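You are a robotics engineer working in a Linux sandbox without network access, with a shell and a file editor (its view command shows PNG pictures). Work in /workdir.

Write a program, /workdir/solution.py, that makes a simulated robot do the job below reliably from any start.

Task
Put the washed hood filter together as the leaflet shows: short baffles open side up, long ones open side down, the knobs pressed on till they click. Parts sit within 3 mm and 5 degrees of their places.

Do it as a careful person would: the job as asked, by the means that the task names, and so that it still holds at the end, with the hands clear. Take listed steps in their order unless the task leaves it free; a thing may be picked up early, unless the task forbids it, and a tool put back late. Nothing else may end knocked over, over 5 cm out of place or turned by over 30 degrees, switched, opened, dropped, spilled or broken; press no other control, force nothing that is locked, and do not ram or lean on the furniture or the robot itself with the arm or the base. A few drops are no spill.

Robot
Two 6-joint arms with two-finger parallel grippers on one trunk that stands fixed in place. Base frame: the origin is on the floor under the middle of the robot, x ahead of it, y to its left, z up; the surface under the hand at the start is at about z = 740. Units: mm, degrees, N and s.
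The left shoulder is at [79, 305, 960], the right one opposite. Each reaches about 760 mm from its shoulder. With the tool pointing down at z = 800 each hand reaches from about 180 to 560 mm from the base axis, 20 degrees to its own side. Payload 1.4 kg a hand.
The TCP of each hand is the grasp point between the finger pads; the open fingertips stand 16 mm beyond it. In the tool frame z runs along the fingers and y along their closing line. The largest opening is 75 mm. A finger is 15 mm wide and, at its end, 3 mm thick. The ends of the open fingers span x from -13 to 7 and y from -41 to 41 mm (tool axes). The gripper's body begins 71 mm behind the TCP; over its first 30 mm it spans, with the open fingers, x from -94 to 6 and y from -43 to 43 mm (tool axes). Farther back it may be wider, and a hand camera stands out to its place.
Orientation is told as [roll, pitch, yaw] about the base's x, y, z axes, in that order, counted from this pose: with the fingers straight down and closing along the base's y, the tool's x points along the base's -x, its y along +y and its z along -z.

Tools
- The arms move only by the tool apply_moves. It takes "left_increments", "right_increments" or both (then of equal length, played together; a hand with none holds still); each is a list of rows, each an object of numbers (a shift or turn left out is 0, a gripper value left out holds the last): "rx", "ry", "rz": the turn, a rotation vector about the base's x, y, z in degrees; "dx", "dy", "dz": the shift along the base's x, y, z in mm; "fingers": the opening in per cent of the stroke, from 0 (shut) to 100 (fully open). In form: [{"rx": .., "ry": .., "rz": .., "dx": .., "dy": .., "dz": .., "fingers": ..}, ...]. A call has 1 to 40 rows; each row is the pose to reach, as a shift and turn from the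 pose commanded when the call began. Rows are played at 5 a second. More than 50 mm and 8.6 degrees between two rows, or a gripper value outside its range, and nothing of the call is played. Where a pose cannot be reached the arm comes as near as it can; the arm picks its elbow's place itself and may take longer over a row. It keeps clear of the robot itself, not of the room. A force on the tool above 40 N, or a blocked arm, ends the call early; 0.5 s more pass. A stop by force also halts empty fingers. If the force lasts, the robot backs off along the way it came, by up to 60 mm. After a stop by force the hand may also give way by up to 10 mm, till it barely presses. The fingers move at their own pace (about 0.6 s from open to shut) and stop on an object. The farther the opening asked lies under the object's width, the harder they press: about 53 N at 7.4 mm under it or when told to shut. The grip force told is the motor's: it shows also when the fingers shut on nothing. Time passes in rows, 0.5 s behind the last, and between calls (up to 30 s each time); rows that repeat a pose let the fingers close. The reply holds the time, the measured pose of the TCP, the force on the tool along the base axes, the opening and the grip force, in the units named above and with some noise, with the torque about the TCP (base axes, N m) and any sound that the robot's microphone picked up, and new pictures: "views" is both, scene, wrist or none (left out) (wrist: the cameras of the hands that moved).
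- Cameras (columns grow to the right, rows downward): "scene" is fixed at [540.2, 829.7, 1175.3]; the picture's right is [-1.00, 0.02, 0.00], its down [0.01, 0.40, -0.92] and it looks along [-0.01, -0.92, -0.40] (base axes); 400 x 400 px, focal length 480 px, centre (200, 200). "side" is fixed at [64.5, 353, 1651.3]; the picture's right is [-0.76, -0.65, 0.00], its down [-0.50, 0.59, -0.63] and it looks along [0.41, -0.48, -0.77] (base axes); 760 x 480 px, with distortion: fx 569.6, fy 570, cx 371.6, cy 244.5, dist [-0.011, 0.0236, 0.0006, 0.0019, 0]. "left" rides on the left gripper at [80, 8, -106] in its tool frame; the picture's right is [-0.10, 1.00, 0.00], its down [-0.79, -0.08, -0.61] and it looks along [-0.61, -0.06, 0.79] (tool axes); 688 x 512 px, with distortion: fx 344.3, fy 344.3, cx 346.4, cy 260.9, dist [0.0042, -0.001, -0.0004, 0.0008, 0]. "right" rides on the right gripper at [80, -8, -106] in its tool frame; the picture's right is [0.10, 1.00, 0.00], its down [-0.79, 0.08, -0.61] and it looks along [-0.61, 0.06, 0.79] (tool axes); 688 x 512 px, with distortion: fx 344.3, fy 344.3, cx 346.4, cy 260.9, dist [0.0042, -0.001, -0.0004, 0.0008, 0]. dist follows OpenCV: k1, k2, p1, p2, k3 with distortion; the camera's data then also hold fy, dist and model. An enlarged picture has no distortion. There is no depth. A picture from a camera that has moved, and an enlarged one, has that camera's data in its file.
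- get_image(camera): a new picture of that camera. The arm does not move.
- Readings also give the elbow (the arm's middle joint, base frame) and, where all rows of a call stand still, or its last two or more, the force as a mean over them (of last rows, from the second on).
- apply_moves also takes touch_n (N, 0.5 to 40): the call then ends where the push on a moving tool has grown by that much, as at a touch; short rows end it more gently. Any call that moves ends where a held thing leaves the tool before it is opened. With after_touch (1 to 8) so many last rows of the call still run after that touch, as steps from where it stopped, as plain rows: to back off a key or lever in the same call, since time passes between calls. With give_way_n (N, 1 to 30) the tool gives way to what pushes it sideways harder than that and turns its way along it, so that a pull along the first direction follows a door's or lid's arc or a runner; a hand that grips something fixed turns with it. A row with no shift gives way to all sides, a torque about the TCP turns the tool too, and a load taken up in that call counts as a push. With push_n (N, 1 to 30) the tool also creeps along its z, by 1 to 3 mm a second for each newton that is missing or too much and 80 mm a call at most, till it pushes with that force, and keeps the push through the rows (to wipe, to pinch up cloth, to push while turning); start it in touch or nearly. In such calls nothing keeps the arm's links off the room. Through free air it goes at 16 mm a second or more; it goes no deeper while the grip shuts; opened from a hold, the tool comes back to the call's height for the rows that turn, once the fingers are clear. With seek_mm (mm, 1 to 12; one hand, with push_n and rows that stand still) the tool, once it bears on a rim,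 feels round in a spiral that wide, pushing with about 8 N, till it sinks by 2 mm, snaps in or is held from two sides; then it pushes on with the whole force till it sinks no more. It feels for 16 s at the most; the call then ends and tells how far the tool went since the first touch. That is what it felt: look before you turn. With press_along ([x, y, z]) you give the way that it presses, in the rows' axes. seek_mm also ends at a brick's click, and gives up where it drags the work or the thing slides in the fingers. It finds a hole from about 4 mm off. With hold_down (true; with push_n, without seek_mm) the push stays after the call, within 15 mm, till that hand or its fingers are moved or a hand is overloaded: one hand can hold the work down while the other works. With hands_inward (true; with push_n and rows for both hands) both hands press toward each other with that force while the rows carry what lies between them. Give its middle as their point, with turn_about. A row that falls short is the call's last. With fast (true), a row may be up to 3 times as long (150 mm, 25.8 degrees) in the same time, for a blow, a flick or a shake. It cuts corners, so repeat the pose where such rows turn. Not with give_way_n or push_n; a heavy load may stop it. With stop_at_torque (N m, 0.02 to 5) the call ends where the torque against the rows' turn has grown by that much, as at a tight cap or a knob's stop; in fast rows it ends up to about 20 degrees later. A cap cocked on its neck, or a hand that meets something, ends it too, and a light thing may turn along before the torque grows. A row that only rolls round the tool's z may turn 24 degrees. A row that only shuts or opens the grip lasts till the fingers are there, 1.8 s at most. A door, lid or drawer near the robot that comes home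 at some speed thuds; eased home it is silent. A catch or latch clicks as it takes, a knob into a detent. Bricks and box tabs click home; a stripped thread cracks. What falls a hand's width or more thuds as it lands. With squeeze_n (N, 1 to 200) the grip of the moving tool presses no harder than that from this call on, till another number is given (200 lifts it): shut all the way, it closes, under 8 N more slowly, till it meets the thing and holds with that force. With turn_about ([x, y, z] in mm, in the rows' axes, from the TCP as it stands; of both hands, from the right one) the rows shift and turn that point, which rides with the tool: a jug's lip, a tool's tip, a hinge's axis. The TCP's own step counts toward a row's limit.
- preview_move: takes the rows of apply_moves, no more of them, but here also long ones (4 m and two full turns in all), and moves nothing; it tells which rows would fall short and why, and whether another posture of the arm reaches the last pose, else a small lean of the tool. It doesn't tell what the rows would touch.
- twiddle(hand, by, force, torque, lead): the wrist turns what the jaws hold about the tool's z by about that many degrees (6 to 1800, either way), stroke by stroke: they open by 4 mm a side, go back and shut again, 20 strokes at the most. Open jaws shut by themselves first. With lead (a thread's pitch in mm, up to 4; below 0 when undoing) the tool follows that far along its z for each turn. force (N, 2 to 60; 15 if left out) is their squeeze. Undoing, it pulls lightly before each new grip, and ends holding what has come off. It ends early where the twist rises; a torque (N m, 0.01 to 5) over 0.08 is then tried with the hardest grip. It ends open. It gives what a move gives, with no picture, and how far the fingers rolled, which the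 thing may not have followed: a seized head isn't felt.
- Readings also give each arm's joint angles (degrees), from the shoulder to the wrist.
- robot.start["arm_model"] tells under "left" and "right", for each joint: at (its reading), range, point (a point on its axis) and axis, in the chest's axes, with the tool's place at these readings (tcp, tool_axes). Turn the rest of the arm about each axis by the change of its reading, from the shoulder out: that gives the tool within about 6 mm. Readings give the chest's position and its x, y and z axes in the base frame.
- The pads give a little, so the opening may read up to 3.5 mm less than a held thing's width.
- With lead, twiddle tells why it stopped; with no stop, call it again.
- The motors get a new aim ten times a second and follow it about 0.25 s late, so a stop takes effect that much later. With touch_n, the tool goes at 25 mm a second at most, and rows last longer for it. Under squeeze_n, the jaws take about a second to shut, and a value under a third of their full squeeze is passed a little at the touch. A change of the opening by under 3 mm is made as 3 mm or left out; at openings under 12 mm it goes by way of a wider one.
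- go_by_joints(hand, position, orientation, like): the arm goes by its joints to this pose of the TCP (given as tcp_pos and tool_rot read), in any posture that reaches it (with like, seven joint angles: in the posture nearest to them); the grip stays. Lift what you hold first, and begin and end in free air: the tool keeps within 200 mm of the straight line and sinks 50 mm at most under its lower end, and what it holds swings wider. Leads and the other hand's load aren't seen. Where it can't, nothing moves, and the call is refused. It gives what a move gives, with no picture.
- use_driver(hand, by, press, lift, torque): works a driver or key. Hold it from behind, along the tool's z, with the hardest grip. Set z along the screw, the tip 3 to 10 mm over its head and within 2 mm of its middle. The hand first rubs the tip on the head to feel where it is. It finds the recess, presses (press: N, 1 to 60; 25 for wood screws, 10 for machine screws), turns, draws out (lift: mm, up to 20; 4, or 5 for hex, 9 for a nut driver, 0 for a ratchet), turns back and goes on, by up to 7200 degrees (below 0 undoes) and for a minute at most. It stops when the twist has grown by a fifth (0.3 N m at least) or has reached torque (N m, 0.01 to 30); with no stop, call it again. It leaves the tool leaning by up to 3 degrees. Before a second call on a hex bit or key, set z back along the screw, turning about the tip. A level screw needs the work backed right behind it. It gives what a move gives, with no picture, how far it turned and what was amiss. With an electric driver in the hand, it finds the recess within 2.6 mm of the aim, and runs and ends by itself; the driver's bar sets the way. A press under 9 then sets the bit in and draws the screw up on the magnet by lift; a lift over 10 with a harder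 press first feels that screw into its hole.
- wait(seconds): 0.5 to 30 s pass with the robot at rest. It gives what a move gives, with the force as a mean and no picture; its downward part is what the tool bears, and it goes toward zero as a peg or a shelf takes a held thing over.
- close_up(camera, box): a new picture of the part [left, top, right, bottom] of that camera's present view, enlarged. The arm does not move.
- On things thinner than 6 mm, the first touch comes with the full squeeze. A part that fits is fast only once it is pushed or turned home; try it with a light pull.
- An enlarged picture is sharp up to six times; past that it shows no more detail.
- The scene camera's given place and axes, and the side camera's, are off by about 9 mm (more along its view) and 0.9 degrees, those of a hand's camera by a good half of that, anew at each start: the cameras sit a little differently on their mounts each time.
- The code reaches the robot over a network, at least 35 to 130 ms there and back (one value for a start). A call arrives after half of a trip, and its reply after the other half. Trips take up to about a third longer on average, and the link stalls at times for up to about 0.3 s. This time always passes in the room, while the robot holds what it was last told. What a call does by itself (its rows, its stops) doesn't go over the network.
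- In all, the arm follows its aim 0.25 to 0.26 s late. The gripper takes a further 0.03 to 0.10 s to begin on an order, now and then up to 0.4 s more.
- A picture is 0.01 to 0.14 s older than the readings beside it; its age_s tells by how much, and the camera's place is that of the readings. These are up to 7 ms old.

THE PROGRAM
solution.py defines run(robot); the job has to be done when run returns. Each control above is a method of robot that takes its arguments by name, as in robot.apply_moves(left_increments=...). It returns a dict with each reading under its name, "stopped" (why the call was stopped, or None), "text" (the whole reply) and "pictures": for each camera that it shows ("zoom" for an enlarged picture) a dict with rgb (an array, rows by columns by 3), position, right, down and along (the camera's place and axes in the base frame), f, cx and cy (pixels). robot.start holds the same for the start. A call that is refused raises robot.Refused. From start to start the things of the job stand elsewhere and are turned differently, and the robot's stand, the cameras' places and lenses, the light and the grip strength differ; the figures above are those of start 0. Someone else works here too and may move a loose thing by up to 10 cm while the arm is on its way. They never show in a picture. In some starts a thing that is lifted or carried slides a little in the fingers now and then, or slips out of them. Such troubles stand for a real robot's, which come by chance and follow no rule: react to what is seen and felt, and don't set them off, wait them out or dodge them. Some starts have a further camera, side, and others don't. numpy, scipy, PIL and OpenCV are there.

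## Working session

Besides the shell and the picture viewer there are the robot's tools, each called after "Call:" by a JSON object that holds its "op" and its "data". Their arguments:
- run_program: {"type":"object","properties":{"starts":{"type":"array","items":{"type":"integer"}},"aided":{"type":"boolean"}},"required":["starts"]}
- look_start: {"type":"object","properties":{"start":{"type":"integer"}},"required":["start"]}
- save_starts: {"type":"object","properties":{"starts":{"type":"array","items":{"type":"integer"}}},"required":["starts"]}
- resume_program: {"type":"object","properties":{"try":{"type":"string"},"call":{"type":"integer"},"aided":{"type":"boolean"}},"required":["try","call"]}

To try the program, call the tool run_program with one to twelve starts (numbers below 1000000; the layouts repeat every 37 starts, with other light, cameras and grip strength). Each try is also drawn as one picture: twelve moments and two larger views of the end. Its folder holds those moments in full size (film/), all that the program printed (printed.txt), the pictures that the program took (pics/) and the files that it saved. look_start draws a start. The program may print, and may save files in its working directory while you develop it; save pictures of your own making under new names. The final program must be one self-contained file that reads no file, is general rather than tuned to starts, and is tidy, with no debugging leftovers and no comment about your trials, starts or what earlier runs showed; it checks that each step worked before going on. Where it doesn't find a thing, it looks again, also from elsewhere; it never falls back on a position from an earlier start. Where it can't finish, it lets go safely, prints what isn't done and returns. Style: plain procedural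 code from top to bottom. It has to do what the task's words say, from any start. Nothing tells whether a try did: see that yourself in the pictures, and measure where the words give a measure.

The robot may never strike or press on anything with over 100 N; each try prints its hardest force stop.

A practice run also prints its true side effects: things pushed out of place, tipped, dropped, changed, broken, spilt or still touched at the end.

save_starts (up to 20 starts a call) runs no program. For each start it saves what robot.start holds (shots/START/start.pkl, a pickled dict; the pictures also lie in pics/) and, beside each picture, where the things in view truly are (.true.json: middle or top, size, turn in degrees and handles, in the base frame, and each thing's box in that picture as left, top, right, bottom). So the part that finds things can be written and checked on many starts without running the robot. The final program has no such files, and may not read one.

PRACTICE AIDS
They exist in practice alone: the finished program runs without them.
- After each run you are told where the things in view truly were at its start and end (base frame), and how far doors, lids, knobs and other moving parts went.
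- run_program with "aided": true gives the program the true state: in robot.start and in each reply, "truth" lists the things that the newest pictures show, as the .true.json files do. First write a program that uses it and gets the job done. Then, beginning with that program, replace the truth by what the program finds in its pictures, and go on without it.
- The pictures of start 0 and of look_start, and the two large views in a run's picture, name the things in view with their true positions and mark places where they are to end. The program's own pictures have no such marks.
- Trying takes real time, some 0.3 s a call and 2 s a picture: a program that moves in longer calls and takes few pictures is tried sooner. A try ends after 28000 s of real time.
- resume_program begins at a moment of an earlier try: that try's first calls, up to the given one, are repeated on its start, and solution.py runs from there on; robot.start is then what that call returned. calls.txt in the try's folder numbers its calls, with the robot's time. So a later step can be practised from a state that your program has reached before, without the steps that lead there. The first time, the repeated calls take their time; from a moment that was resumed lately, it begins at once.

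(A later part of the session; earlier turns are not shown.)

```bash
cd /workdir; ls -R runs/002_start0 | head -60; cat runs/002_start0/printed.txt | cut -c1-1500 | head -40; cat runs/002_start0/calls.txt
```

```text
runs/002_start0:
calls.txt
film
film.png
pics
printed.txt
solution.py

runs/002_start0/film:
00_0s.png
01_0s.png
02_0s.png
03_0s.png
04_0s.png
05_0s.png
06_1s.png
07_1s.png
08_1s.png
09_1s.png
10_1s.png
11_1s.png

runs/002_start0/pics:
000_left.json
000_left.png
000_right.json
000_right.png
000_scene.json
000_scene.png
000_side.json
000_side.png
001_zoom.json
001_zoom.png
002_zoom.json
002_zoom.png
003_zoom.json
003_zoom.png
004_zoom.json
004_zoom.png
005_zoom.json
005_zoom.png
006_zoom.json
006_zoom.png
007_zoom.json
007_zoom.png
008_zoom.json
008_zoom.png
009_zoom.json
009_zoom.png
010_zoom.json
010_zoom.png
['stopped', 'text', 't', 'left_tcp_pos', 'left_tool_rot', 'left_wrist_force', 'left_moment', 'left_width', 'left_gripper_force', 'left_joint angles', 'left_elbow', 'right_tcp_pos', 'right_tool_rot', 'right_wrist_force', 'right_moment', 'right_width', 'right_gripper_force', 'right_joint angles', 'right_elbow', 'chest position', 'chest axes', 'truth', 'pictures', 'arm_model'] ['Refused', '__class__', '__delattr__', '__dict__', '__dir__', '__doc__', '__eq__', '__firstlineno__', '__format__', '__ge__', '__getattr__', '__getattribute__', '__getstate__', '__gt__', '__hash__', '__init__', '__init_subclass__', '__le__', '__lt__', '__module__', '__ne__', '__new__', '__reduce__', '__reduce_ex__', '__repr__', '__setattr__', '__sizeof__', '__static_attributes__', '__str__', '__subclasshook__', '__weakref__', '_answer', '_n', 'start']
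1.84 times; it has an f, cx and cy of its own
{'position': array([ 540.2,  829.7, 1175.3]), 'right': array([-0.9999,  0.016 ,  0.    ]), 'down': array([ 0.0063,  0.3965, -0.918 ]), 'along': array([-0.0147, -0.9179, -0.3965]), 'f': 1421.2, 'cx': 281.5, 'cy': 140.7, 'age_s': 0.042, 'rgb': (400, 400, 3)}
{'position': array([ 246.5, -293.2, 1089. ]), 'right': array([-0.0971,  0.9953,  0.0076]), 'down': array([0.7877, 0.0722, 0.6119]), 'along': array([ 0.6085,  0.0654, -0.7909]), 'f': 881.5, 'cx': -60.5, 'cy': 167.4, 'age_s': 0.024, 'rgb': (510, 688, 3)}
[{'name': 'filter frame', 'centre': [577.0, -62.0, 763.0], 'size': [284.0, 201.0, 38.0], 'yaw': -90.0, 'tilt': 0, 'foot_top_z': [744.0, 782.0]}, {'name': 'short baffle', 'centre': [380.0, 278.0, 750.0], 'size': [34.0, 160.0, 13.0], 'yaw': 2.0, 'tilt': 0, 'foot_top_z': [744.0, 757.0]}, {'name': 'short baffle', 'centre': [443.0, 284.0, 750.0], 'size': [34.0, 160.0, 13.0], 'yaw': 0.0, 'tilt': 0, 'foot_top_z': [744.0, 757.0]}, {'name': 'short baffle', 'centre': [506.0, 281.0, 750.0], 'size': [34.0, 160.0, 13.0], 'yaw': 2.0, 'tilt': 0, 'foot_top_z': [744.0, 757.0]}, {'name': 'short baffle', 'centre': [569.0, 287.0, 750.0], 'size': [34.0, 160.0, 13.0], 'yaw': 0.0, 'tilt': 0, 'foot_top_z': [744.0, 757.0]}, {'name': 'short baffle', 'centre': [632.0, 284.0, 750.0], 'size': [34.0, 160.0, 13.0], 'yaw': 2.0, 'tilt': 0, 'foot_top_z': [744.0, 757.0]}, {'name': 'long baffle', 'centre': [448.0, -390.0, 750.0], 'size': [34.0, 191.0, 13.0], 'yaw': -13.0, 'tilt': 0, 'foot_top_z': [744.0, 757.0]}, {'name': 'long baffle', 'centre': [510.0, -400.0, 750.0], 'size': [34.0, 191.0, 13.0], 'yaw': -11.0, 'tilt': 0, 'foot_top_z': [744.0, 757.0]}, {'name': 'long baffle', 'centre': [571.0, -417.0, 750.0], 'size': [34.0, 191.0, 13.0], 'yaw': -13.0, 'tilt':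 0, 'foot_top_z': [744.0, 757.0]}, {'name': 'long baffle', 'centre': [634.0, -426.0, 750.0], 'size': [34.0, 191.0, 13.0], 'yaw': -11.0, 'tilt': 0, 'foot_top_z': [744.0, 757.0]}, {'name': 'clamp bar', 'centre': [356.0, -54.0, 762.0], 'size': [282.0, 18.0, 3
1 0.1 s close_up
2 0.2 s close_up
3 0.3 s close_up
4 0.4 s close_up
5 0.5 s close_up
6 0.6 s close_up
7 0.7 s close_up
8 0.8 s close_up
9 0.9 s close_up
10 1.0 s close_up
```

View /workdir/runs/002_start0/pics/001_zoom.png

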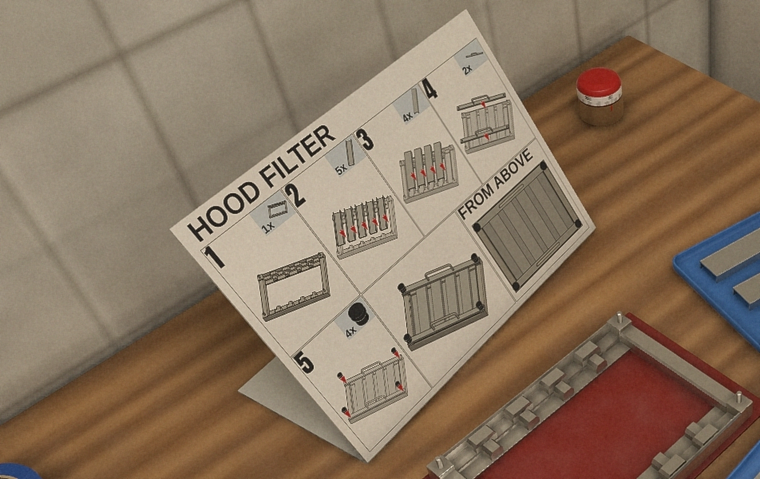

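View /workdir/runs/002_start0/pics/006_zoom.png

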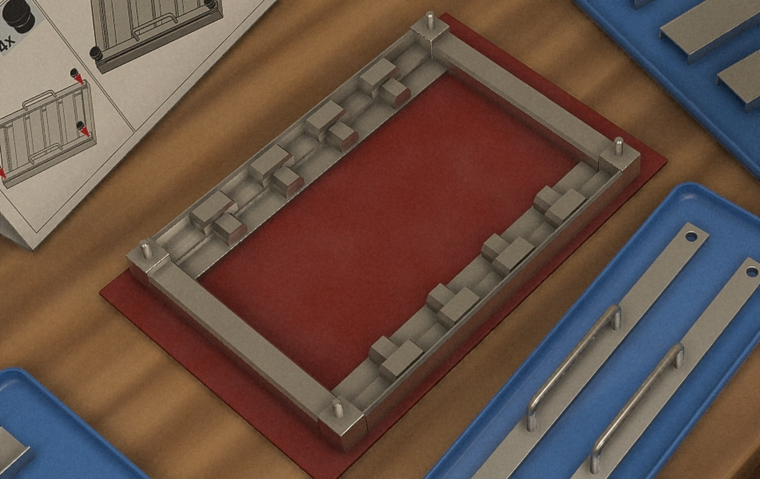

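View /workdir/runs/002_start0/film.png

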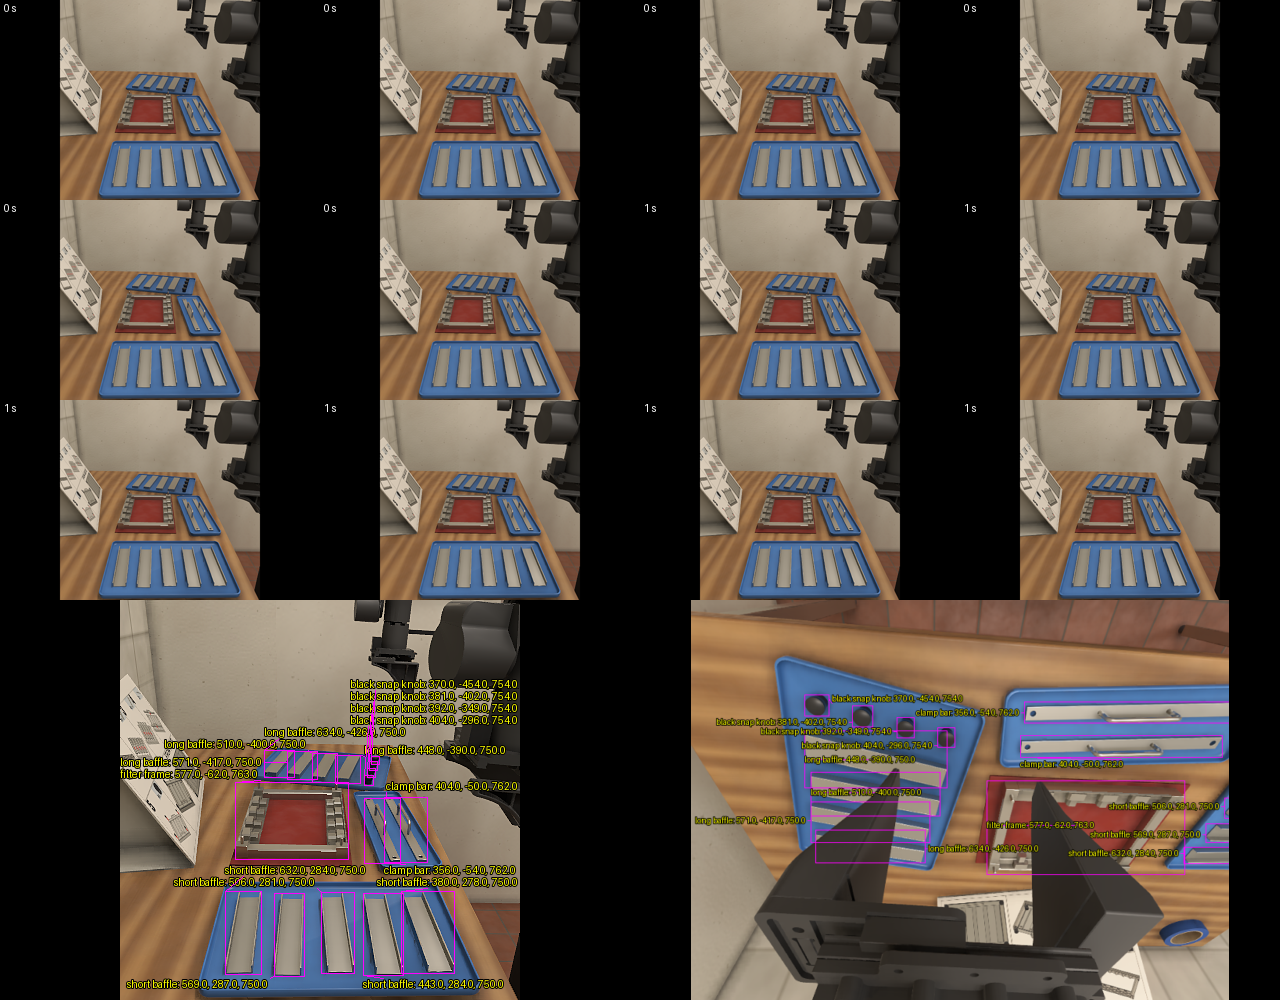

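```bash
cd /workdir/runs/002_start0/pics; python3 -c "
import cv2,numpy as np
a=[cv2.imread(f'00{i}_zoom.png') for i in (2,3,4,5)]
cv2.imwrite('/workdir/dev/m.png',np.vstack([np.hstack(a[:2]),np.hstack(a[2:])]))
a=[cv2.resize(cv2.imread(f'0{i:02d}_zoom.png'),(688,510)) for i in (7,8,9,10)]
cv2.imwrite('/workdir/dev/m2.png',np.vstack([np.hstack(a[:2]),np.hstack(a[2:])]))
"
```

```text
(no output)
```

View /workdir/dev/m.png

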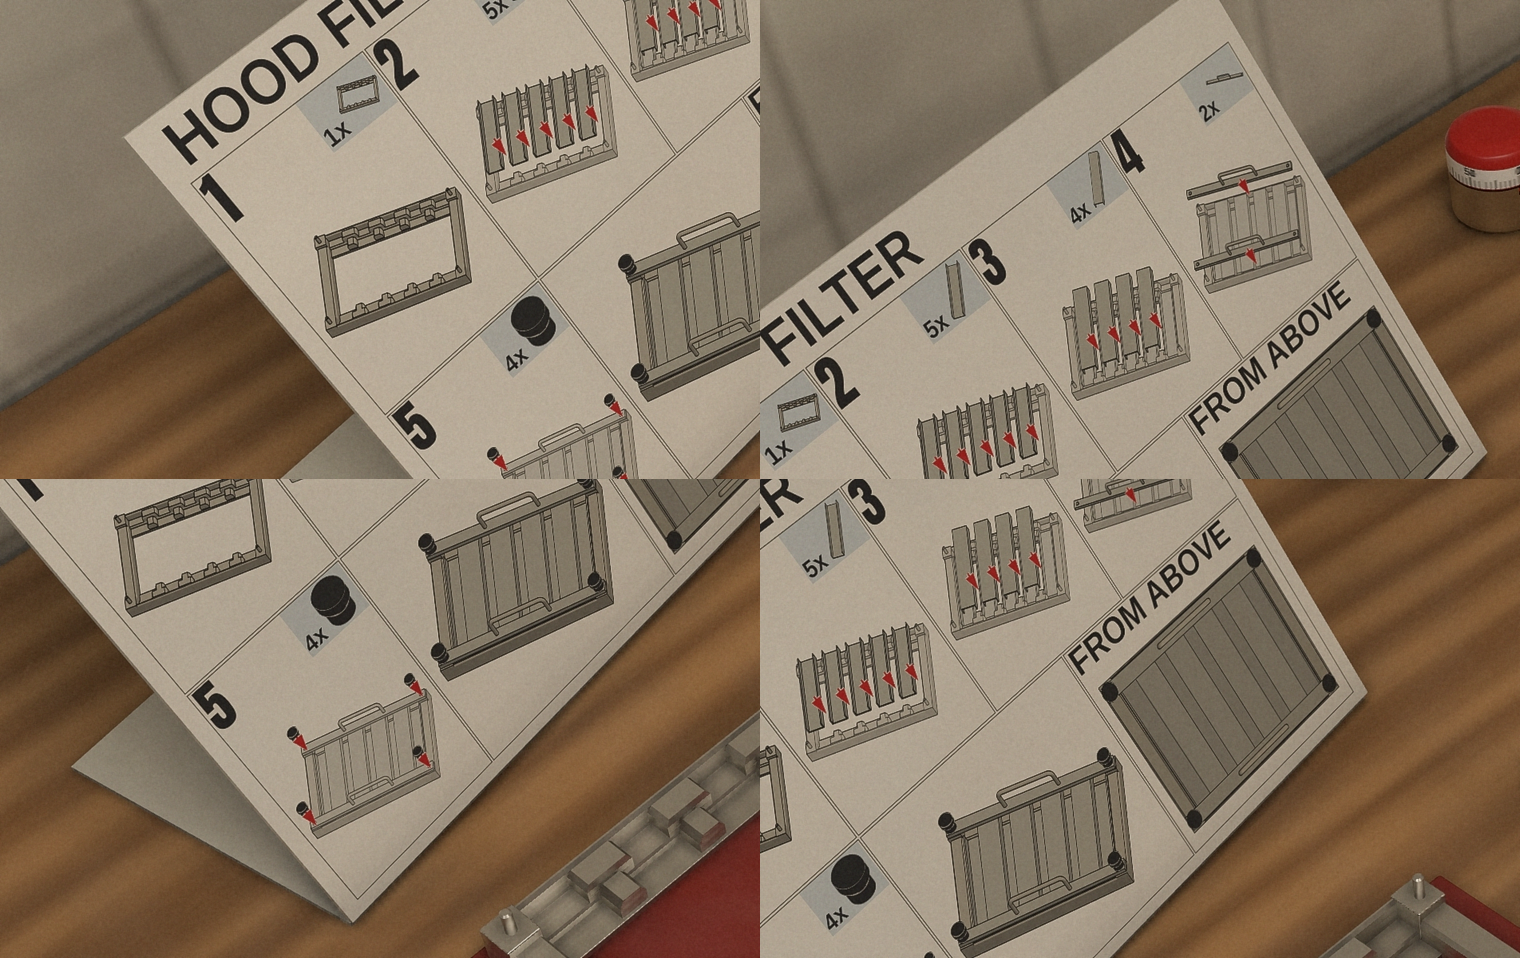

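View /workdir/dev/m2.png

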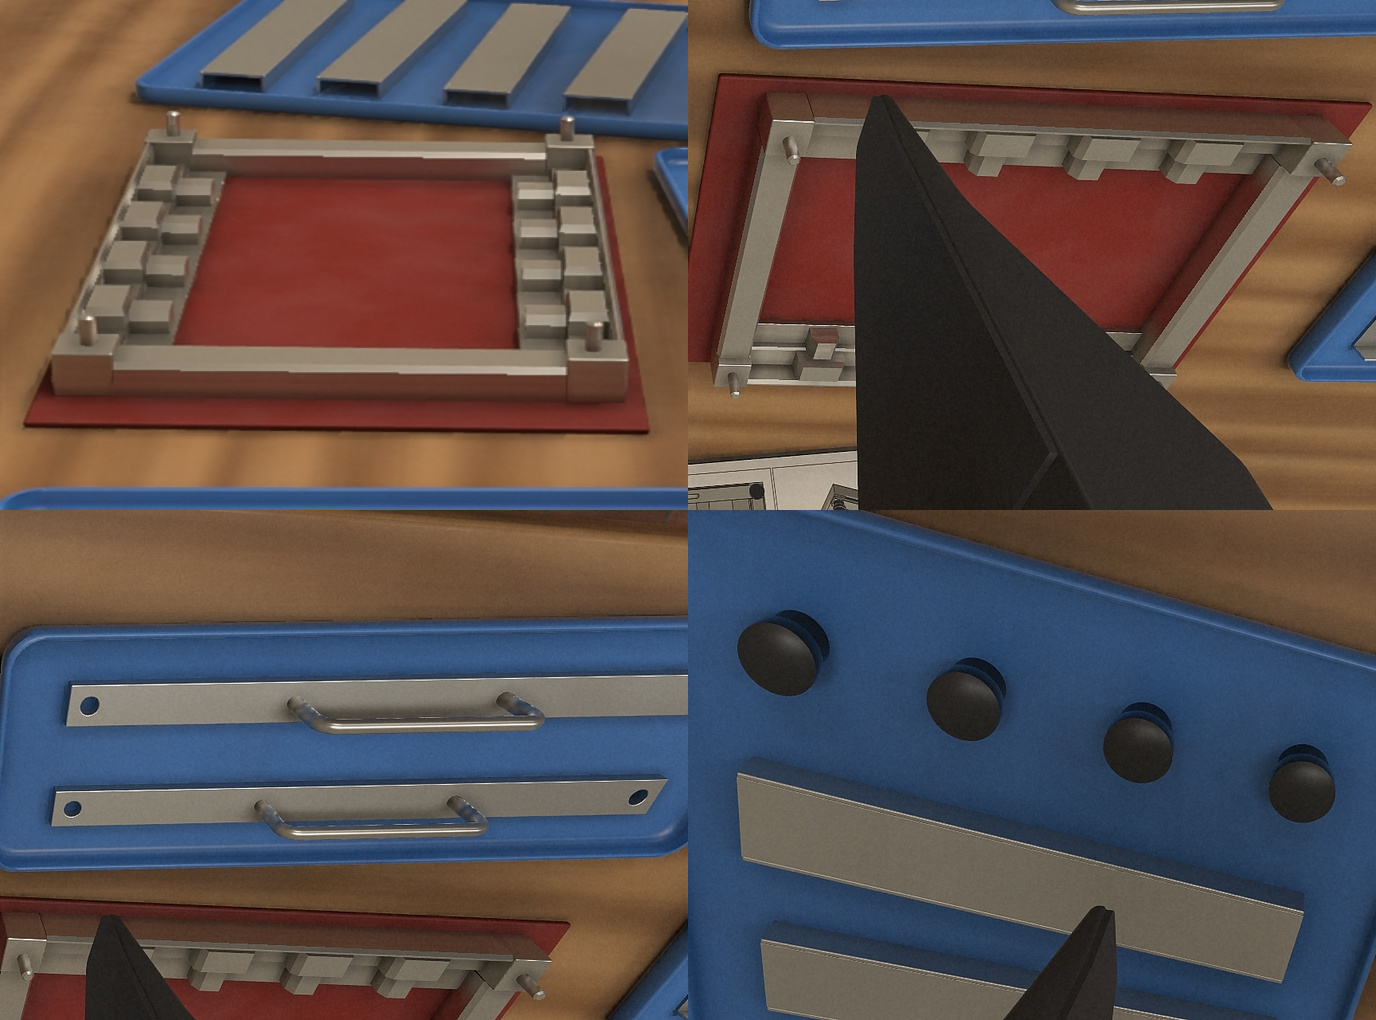

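```bash
cd /workdir; python3 -c "
import cv2,numpy as np
for k,cam in enumerate(['side']):
  a=[cv2.resize(cv2.imread(f'shots/{i}/pics/000_{cam}.png'),(500,340),interpolation=cv2.INTER_AREA) for i in range(20)]
  cv2.imwrite(f'/workdir/dev/m.png',np.vstack([np.hstack(a[i:i+4]) for i in range(0,20,4)]))
a=[cv2.resize(cv2.imread(f'shots/{i}/pics/000_scene.png'),(400,400),interpolation=cv2.INTER_AREA) for i in range(20)]
cv2.imwrite(f'/workdir/dev/m2.png',np.vstack([np.hstack(a[i:i+5]) for i in range(0,20,5)]))
"
```

```text
(no output)
```

View /workdir/dev/m.png

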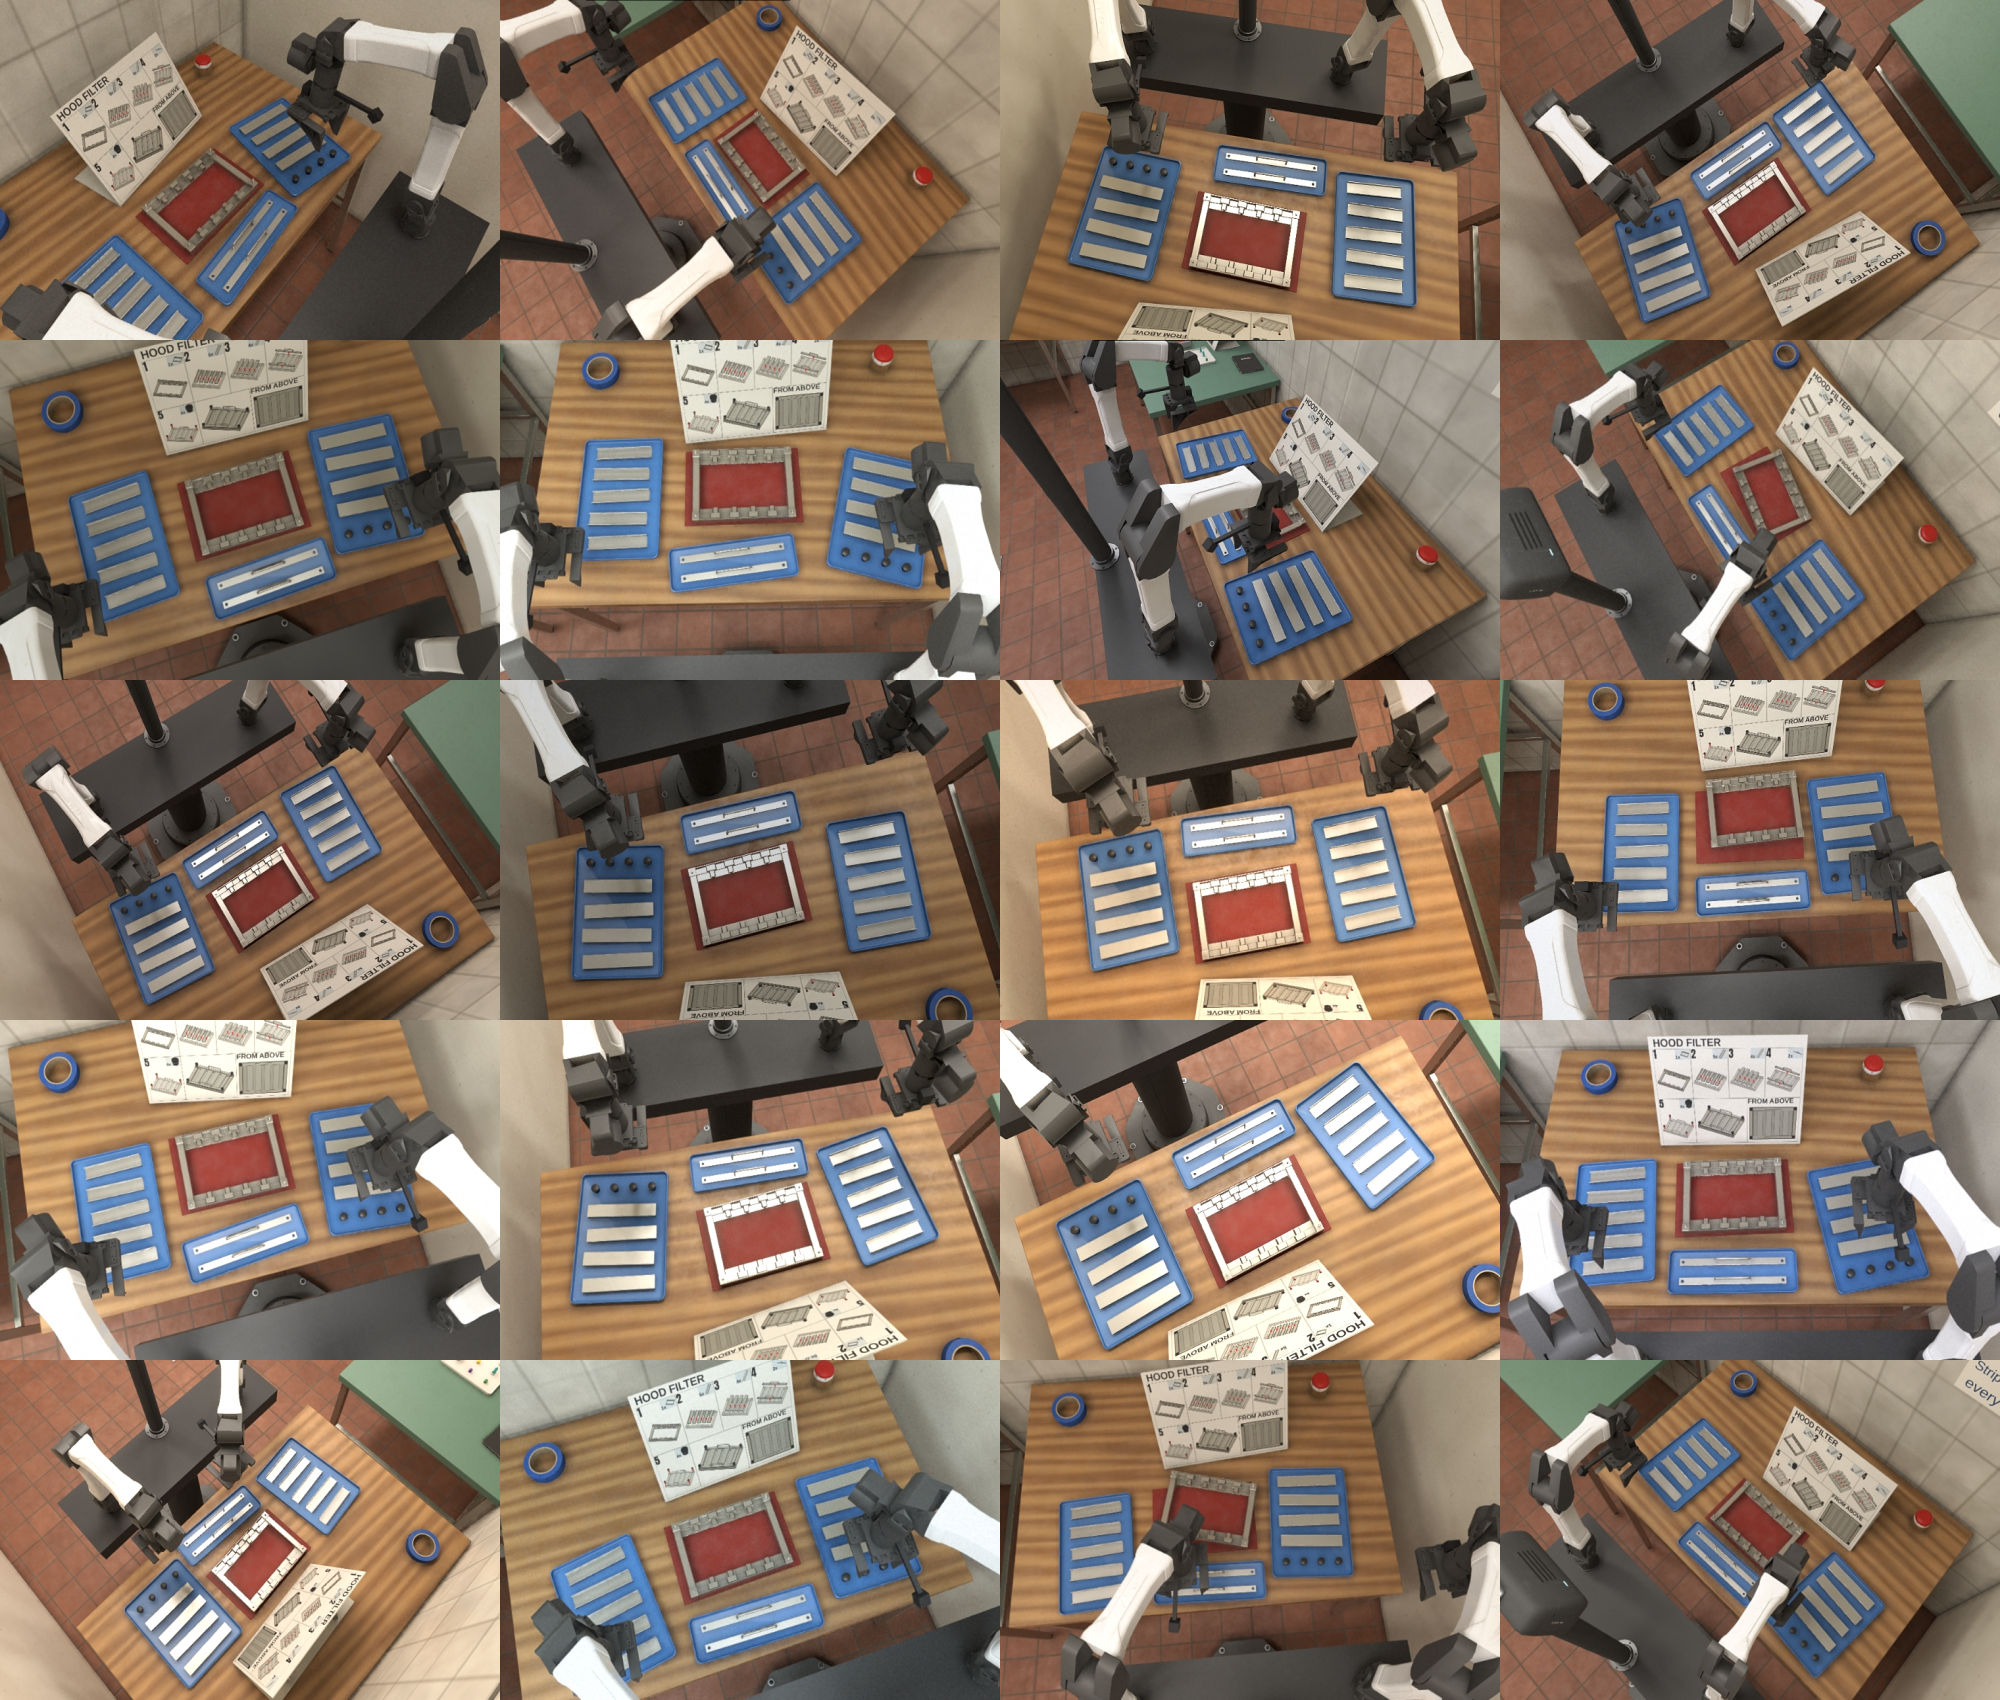

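View /workdir/dev/m2.png

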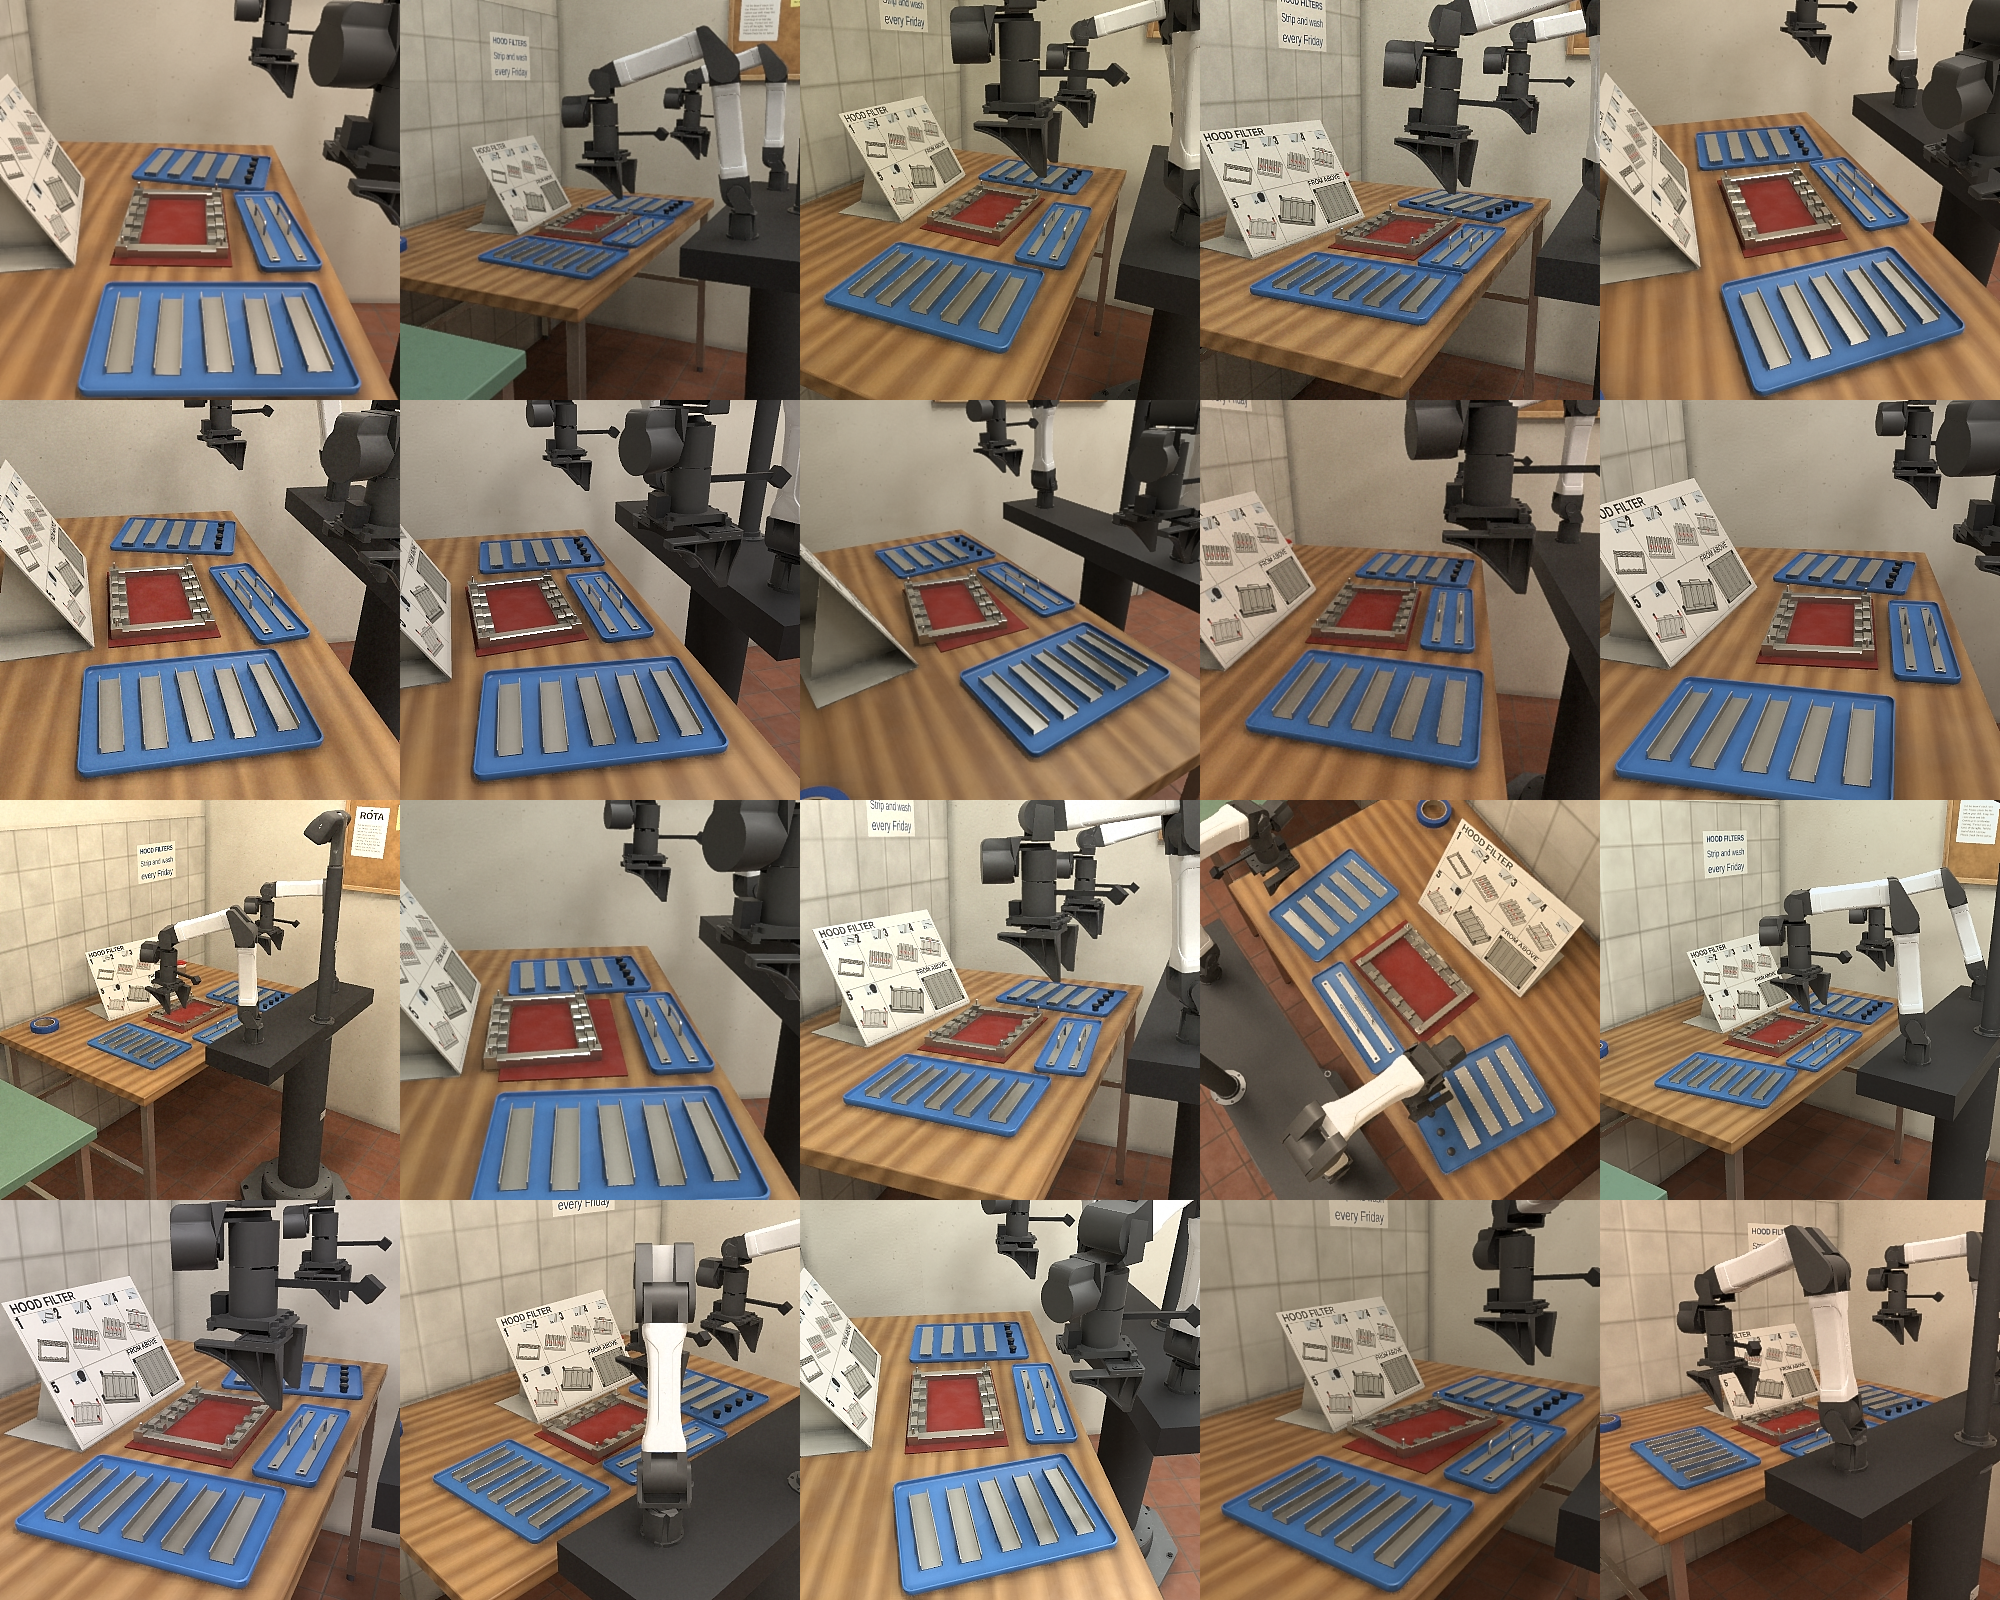

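```bash
cd /workdir; cat > dev/kin.py <<'E'
import numpy as np, pickle, time
from scipy.spatial.transform import Rotation as Rot
R0=np.diag([-1.,1,-1])
def rv(v): return Rot.from_rotvec(np.radians(v)).as_matrix()
def rvec(R): return np.degrees(Rot.from_matrix(R).as_rotvec())
def pose(R=np.eye(3),p=(0,0,0)):
    T=np.eye(4); T[:3,:3]=R; T[:3,3]=p; return T
def inv(T): return pose(T[:3,:3].T,-T[:3,:3].T@T[:3,3])
def read_pose(r,h): return pose(Rot.from_euler('xyz',r[h+'_tool_rot'],degrees=True).as_matrix()@R0, r[h+'_tcp_pos'])
J=[0,1,3,4,5,6]
def arm(start,h):
    m=start['arm_model'][h]; c=np.array([0,0,960.])
    U,_,V=np.linalg.svd(np.array(m['tool_axes']).T)
    ax=np.array(m['axis'])[J]; ax/=np.linalg.norm(ax,axis=1)[:,None]
    return dict(at=np.array(m['at'])[J],rng=np.array(m['range'])[J],pt=np.array(m['point'])[J]+c,ax=ax,T=pose(U@V,np.array(m['tcp'])+c))
def rod(a,t):
    K=np.array([[0,-a[2],a[1]],[a[2],0,-a[0]],[-a[1],a[0],0]]); return np.eye(3)+np.sin(t)*K+(1-np.cos(t))*K@K
def fk(A,q,full=False):
    R=np.eye(3); p=np.zeros(3); P=[];X=[]
    for i in range(6):
        P.append(R@A['pt'][i]+p); X.append(R@A['ax'][i])
        Ri=rod(A['ax'][i],np.radians(q[i]-A['at'][i]))
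        p=p+R@(A['pt'][i]-Ri@A['pt'][i]); R=R@Ri
    T=pose(R,p)@A['T']
    if not full: return T
    P=np.array(P);X=np.array(X)
    return T,np.vstack([np.cross(X,T[:3,3]-P).T,X.T]),P
def ik(A,T,q0=None,margin=2):
    q=np.array(A['at'] if q0 is None else q0,float)
    for it in range(60):
        Tq,Jm,_=fk(A,q,True)
        e=np.r_[T[:3,3]-Tq[:3,3],200*np.radians(rvec(T[:3,:3]@Tq[:3,:3].T))]
        if np.linalg.norm(e)<0.02: break
        Jm[3:]*=200
        d=np.degrees(np.linalg.solve(Jm.T@Jm+4*np.eye(6),Jm.T@e))
        d*=min(1,20/np.abs(d).max())
        q=np.clip(q+d,A['rng'][:,0]+margin,A['rng'][:,1]-margin)
    return q,np.linalg.norm(e)
def toolR(az,tilt,roll=0): # fingers lean toward azimuth az by tilt
    return rv([0,0,az])@rv([0,-tilt,0])@rv([0,0,roll])@R0
if __name__=='__main__':
    S=[pickle.load(open(f'shots/{i}/start.pkl','rb')) for i in range(20)]
    for h in ('left','right'):
        A=arm(S[0],h)
        for s in S[1:8]:
            B=arm(s,h); T=fk(A,B['at']); Tr=read_pose(s,h)
            print(h,np.round(T[:3,3]-Tr[:3,3],2),np.round(rvec(T[:3,:3]@Tr[:3,:3].T),2))
        print(np.round(fk(A,[0,0,90,0,90,0],True)[2],1),np.round(fk(A,[0,0,90,0,90,0]),3))
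        print(np.round(fk(A,[0,90,2,0,90,0],True)[2],1))
    A=arm(S[0],'left')
    for tilt in (0,20,30,35,40,45,50):
        for y in (300,100,0,-100):
            x=400;q=None
            while True:
                q,e=ik(A,pose(toolR(0,tilt),[x,y,765]),q)
                if e>0.5: break
                ql=q; x+=5
            print('tilt',tilt,'y',y,'xmax',x-5,np.round(ql))
E
python3 dev/kin.py
```

```text
left [-0.25  0.05 -0.1 ] [-0.   -0.   -0.02]
left [-0.18  0.35 -0.07] [-0.03  0.01  0.06]
left [-0.2   0.24  0.04] [ 0.    0.02 -0.01]
left [-0.14  0.03 -0.29] [0.02 0.01 0.01]
left [-0.06  0.33  0.01] [ 0.01 -0.03 -0.02]
left [-0.17  0.28 -0.2 ] [-0.03 -0.05 -0.02]
left [-0.31  0.17  0.11] [0.02 0.01 0.01]
[[  60.   300.   919.1]
 [  80.   300.   960. ]
 [  80.   300.  1224. ]
 [ 325.   300.  1284. ]
 [ 399.   300.  1323.5]
 [ 434.3  300.  1284. ]] [[-0.000000e+00  0.000000e+00  1.000000e+00  5.653900e+02]
 [-0.000000e+00  1.000000e+00 -0.000000e+00  3.000100e+02]
 [-1.000000e+00 -0.000000e+00 -0.000000e+00  1.239957e+03]
 [ 0.000000e+00  0.000000e+00  0.000000e+00  1.000000e+00]]
[[  60.   300.   919.1]
 [  80.   300.   960. ]
 [ 344.   300.   960. ]
 [ 590.9  299.9 1011.5]
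 [ 666.3  299.9 1048.4]
 [ 700.2  299.9 1007.7]]
right [0.01 0.22 0.04] [-0.04 -0.02  0.02]
right [ 0.33  0.25 -0.17] [0.03 0.04 0.05]
right [ 0.07  0.09 -0.14] [ 0.02 -0.01  0.05]
right [ 0.2   0.08 -0.17] [0.03 0.01 0.03]
right [ 0.23 -0.11  0.05] [0.05 0.   0.04]
right [0.23 0.17 0.04] [-0.02 -0.   -0.01]
right [ 0.01 -0.   -0.04] [-0.03 -0.02 -0.02]
[[  60.  -300.   919.1]
 [  80.  -300.   960. ]
 [  80.  -300.  1224. ]
 [ 325.  -299.9 1284. ]
 [ 399.  -300.  1323.5]
 [ 434.3 -299.9 1284.1]] [[-0.000000e+00 -0.000000e+00  1.000000e+00  5.653870e+02]
 [-0.000000e+00  1.000000e+00  0.000000e+00 -3.000000e+02]
 [-1.000000e+00 -0.000000e+00 -0.000000e+00  1.240043e+03]
 [ 0.000000e+00  0.000000e+00  0.000000e+00  1.000000e+00]]
[[  60.  -300.   919.1]
 [  80.  -300.   960. ]
 [ 344.1 -300.   960.1]
 [ 591.  -299.9 1011.5]
 [ 666.4 -300.  1048.4]
 [ 700.3 -299.9 1007.7]]
tilt 0 y 300 xmax 550 [ 0. 83. 17. 80. 90.  0.]
tilt 0 y 100 xmax 510 [22. 81. 22. 77. 90. 22.]
tilt 0 y 0 xmax 455 [34. 79. 25. 76. 90. 34.]
tilt 0 y -100 xmax 395 [34. 79. 25. 76. 90. 34.]
tilt 20 y 300 xmax 635 [-0. 84. 15. 61. 90.  0.]
tilt 20 y 100 xmax 595 [21. 81. 22. 59. 97. 20.]
tilt 20 y 0 xmax 540 [ 33.  79.  26.  58. 101.  31.]
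tilt 20 y -100 xmax 455 [ 47.  82.  19.  65. 104.  45.]
tilt 30 y 300 xmax 675 [-0. 81. 24. 45. 90.  0.]
tilt 30 y 100 xmax 635 [ 21.  79.  27.  45. 100.  18.]
tilt 30 y 0 xmax 585 [ 32.  82.  22.  50. 105.  28.]
tilt 30 y -100 xmax 500 [ 45.  83.  18.  56. 111.  41.]
tilt 35 y 300 xmax 695 [-0. 82. 25. 39. 90.  0.]
tilt 35 y 100 xmax 660 [ 20.  86.  16.  45. 101.  17.]
tilt 35 y 0 xmax 605 [ 32.  81.  25.  43. 108.  27.]
tilt 35 y -100 xmax 520 [ 45.  82.  24.  49. 114.  39.]
tilt 40 y 300 xmax 715 [-0. 83. 23. 33. 90.  0.]
tilt 40 y 100 xmax 675 [ 20.  81.  28.  33. 103.  16.]
tilt 40 y 0 xmax 625 [ 31.  82.  26.  37. 110.  25.]
tilt 40 y -100 xmax 545 [ 44.  87.  15.  47. 117.  37.]
tilt 45 y 300 xmax 735 [-0. 89. 15. 31. 90.  0.]
tilt 45 y 100 xmax 695 [ 20.  83.  26.  28. 104.  14.]
tilt 45 y 0 xmax 645 [ 31.  83.  25.  31. 111.  23.]
tilt 45 y -100 xmax 565 [ 44.  86.  19.  39. 119.  34.]
tilt 50 y 300 xmax 750 [-0. 86. 24. 20. 90.  0.]
tilt 50 y 100 xmax 715 [ 20.  88.  20.  24. 105.  13.]
tilt 50 y 0 xmax 665 [ 31.  87.  21.  26. 113.  21.]
tilt 50 y -100 xmax 585 [ 43.  87.  19.  33. 122.  31.]
```

```bash
cd /workdir; cat > dev/base.py <<'E'
from kin import *
import os
G={}
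def init(robot):
    G['robot']=robot; G['r']=robot.start; G['log']=[]
    G['cmd']={h:read_pose(robot.start,h) for h in ('left','right')}
    G['A']={h:arm(robot.start,h) for h in ('left','right')}
def rec(tag,r):
    G['r']=r; d=dict(r); d['tag']=tag; d['cmd']={h:G['cmd'][h].copy() for h in G['cmd']}
    if 'pictures' in d and d['pictures']:
        import cv2
        d['pictures']={c:{k:(v if k!='rgb' else cv2.imencode('.jpg',v[:,:,::-1],[1,97])[1]) for k,v in p.items()} for c,p in d['pictures'].items()}
    G['log'].append(d); return r
def save(): pickle.dump(G['log'],open('log.pkl','wb'))
def rows_to(h,Ts,step=40,turn=7,hold=0,fingers=None):
    C=G['cmd'][h]; cur=C; rows=[]
    for T in Ts:
        d=T[:3,3]-cur[:3,3]; w=rvec(T[:3,:3]@cur[:3,:3].T)
        n=max(1,int(np.ceil(max(np.linalg.norm(d)/step,np.linalg.norm(w)/turn))))
        for i in range(1,n+1):
            p=cur[:3,3]+d*i/n-C[:3,3]; v=rvec(rv(w*i/n)@cur[:3,:3]@C[:3,:3].T)
            rows.append(dict(dx=p[0],dy=p[1],dz=p[2],rx=v[0],ry=v[1],rz=v[2]))
        cur=T
    rows+= [dict(rows[-1]) for _ in range(hold)]
    rows=[{k:float(v) for k,v in r.items()} for r in rows]
    if fingers is not None:
        for r in rows: r['fingers']=float(fingers)
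    return rows
def move(h,Ts,tag='',step=40,turn=7,hold=0,fingers=None,**kw):
    if not isinstance(Ts,list): Ts=[Ts]
    rows=rows_to(h,Ts,step,turn,hold,fingers)
    r=G['robot'].apply_moves(**{h+'_increments':rows},**kw)
    G['cmd'][h]=Ts[-1].copy()
    if r['stopped']: print('STOPPED',tag,r['stopped'])
    return rec(tag,r)
def now(h): return read_pose(G['r'],h)
def err(h,T):
    N=now(h); return np.r_[N[:3,3]-T[:3,3],rvec(N[:3,:3]@T[:3,:3].T)]
def shift(T,d,w=(0,0,0)): return pose(rv(w)@T[:3,:3],T[:3,3]+np.array(d,float))
def pic(c,tag=''): return rec(tag,G['robot'].get_image(camera=c))
def zoom(c,box,tag=''): return rec(tag,G['robot'].close_up(camera=c,box=[int(round(b)) for b in box]))
def proj(p,X):
    d=np.array(X,float)-p['position']; z=d@p['along']
    return np.stack([p['cx']+p['f']*(d@p['right'])/z,p['cy']+p['f']*(d@p['down'])/z],-1)
np.set_printoptions(precision=2,suppress=True,linewidth=160)
E
cat > solution.py <<'E'
import sys; sys.path.insert(0,'/workdir/dev')
from base import *
def run(robot):
    init(robot); print(os.getcwd())
    h='right'
    t0=time.time()
    poses=[(0,0,0,[420,-200,950]),(0,0,0,[480,-80,900]),(0,20,0,[520,-62,880]),(0,30,0,[560,-62,850]),(0,35,0,[560,-140,830]),(0,35,0,[540,10,830]),(30,35,0,[560,-62,880]),(30,30,-90,[560,-62,880]),(30,30,60,[560,-62,880]),(0,30,0,[540,-62,830])]
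    for az,t,ro,p in poses:
        T=pose(toolR(az,t,ro),p); print(az,t,ro,p,ik(G['A'][h],T))
        r=move(h,T,'look',views='wrist'); print('  err',err(h,T),r[h+'_wrist_force'],r[h+'_joint angles'],r['t'],time.time()-t0)
    print(r['text'])
    r=rec('w',robot.wait(seconds=1)); print('  err',err(h,T),r[h+'_wrist_force'])
    for ax in range(3):
        for s in [1]*6+[-1]*12+[1]*6:
            d=np.zeros(3); d[ax]=s
            N=now(h)
            r=move(h,shift(G['cmd'][h],d),'step')
            print(ax,G['cmd'][h][:3,3]-T[:3,3],err(h,T),r[h+'_wrist_force'])
    print(time.time()-t0)
    for c in ('side','scene'):
        p=robot.start['pictures'][c]; u=proj(p,(now(h)@[0,0,-80,1])[:3]); w=110 if c=='side' else 70
        zoom(c,[u[0]-w,u[1]-w*.7,u[0]+w,u[1]+w*.7])
    save()
E
```

```text
(no output)
```

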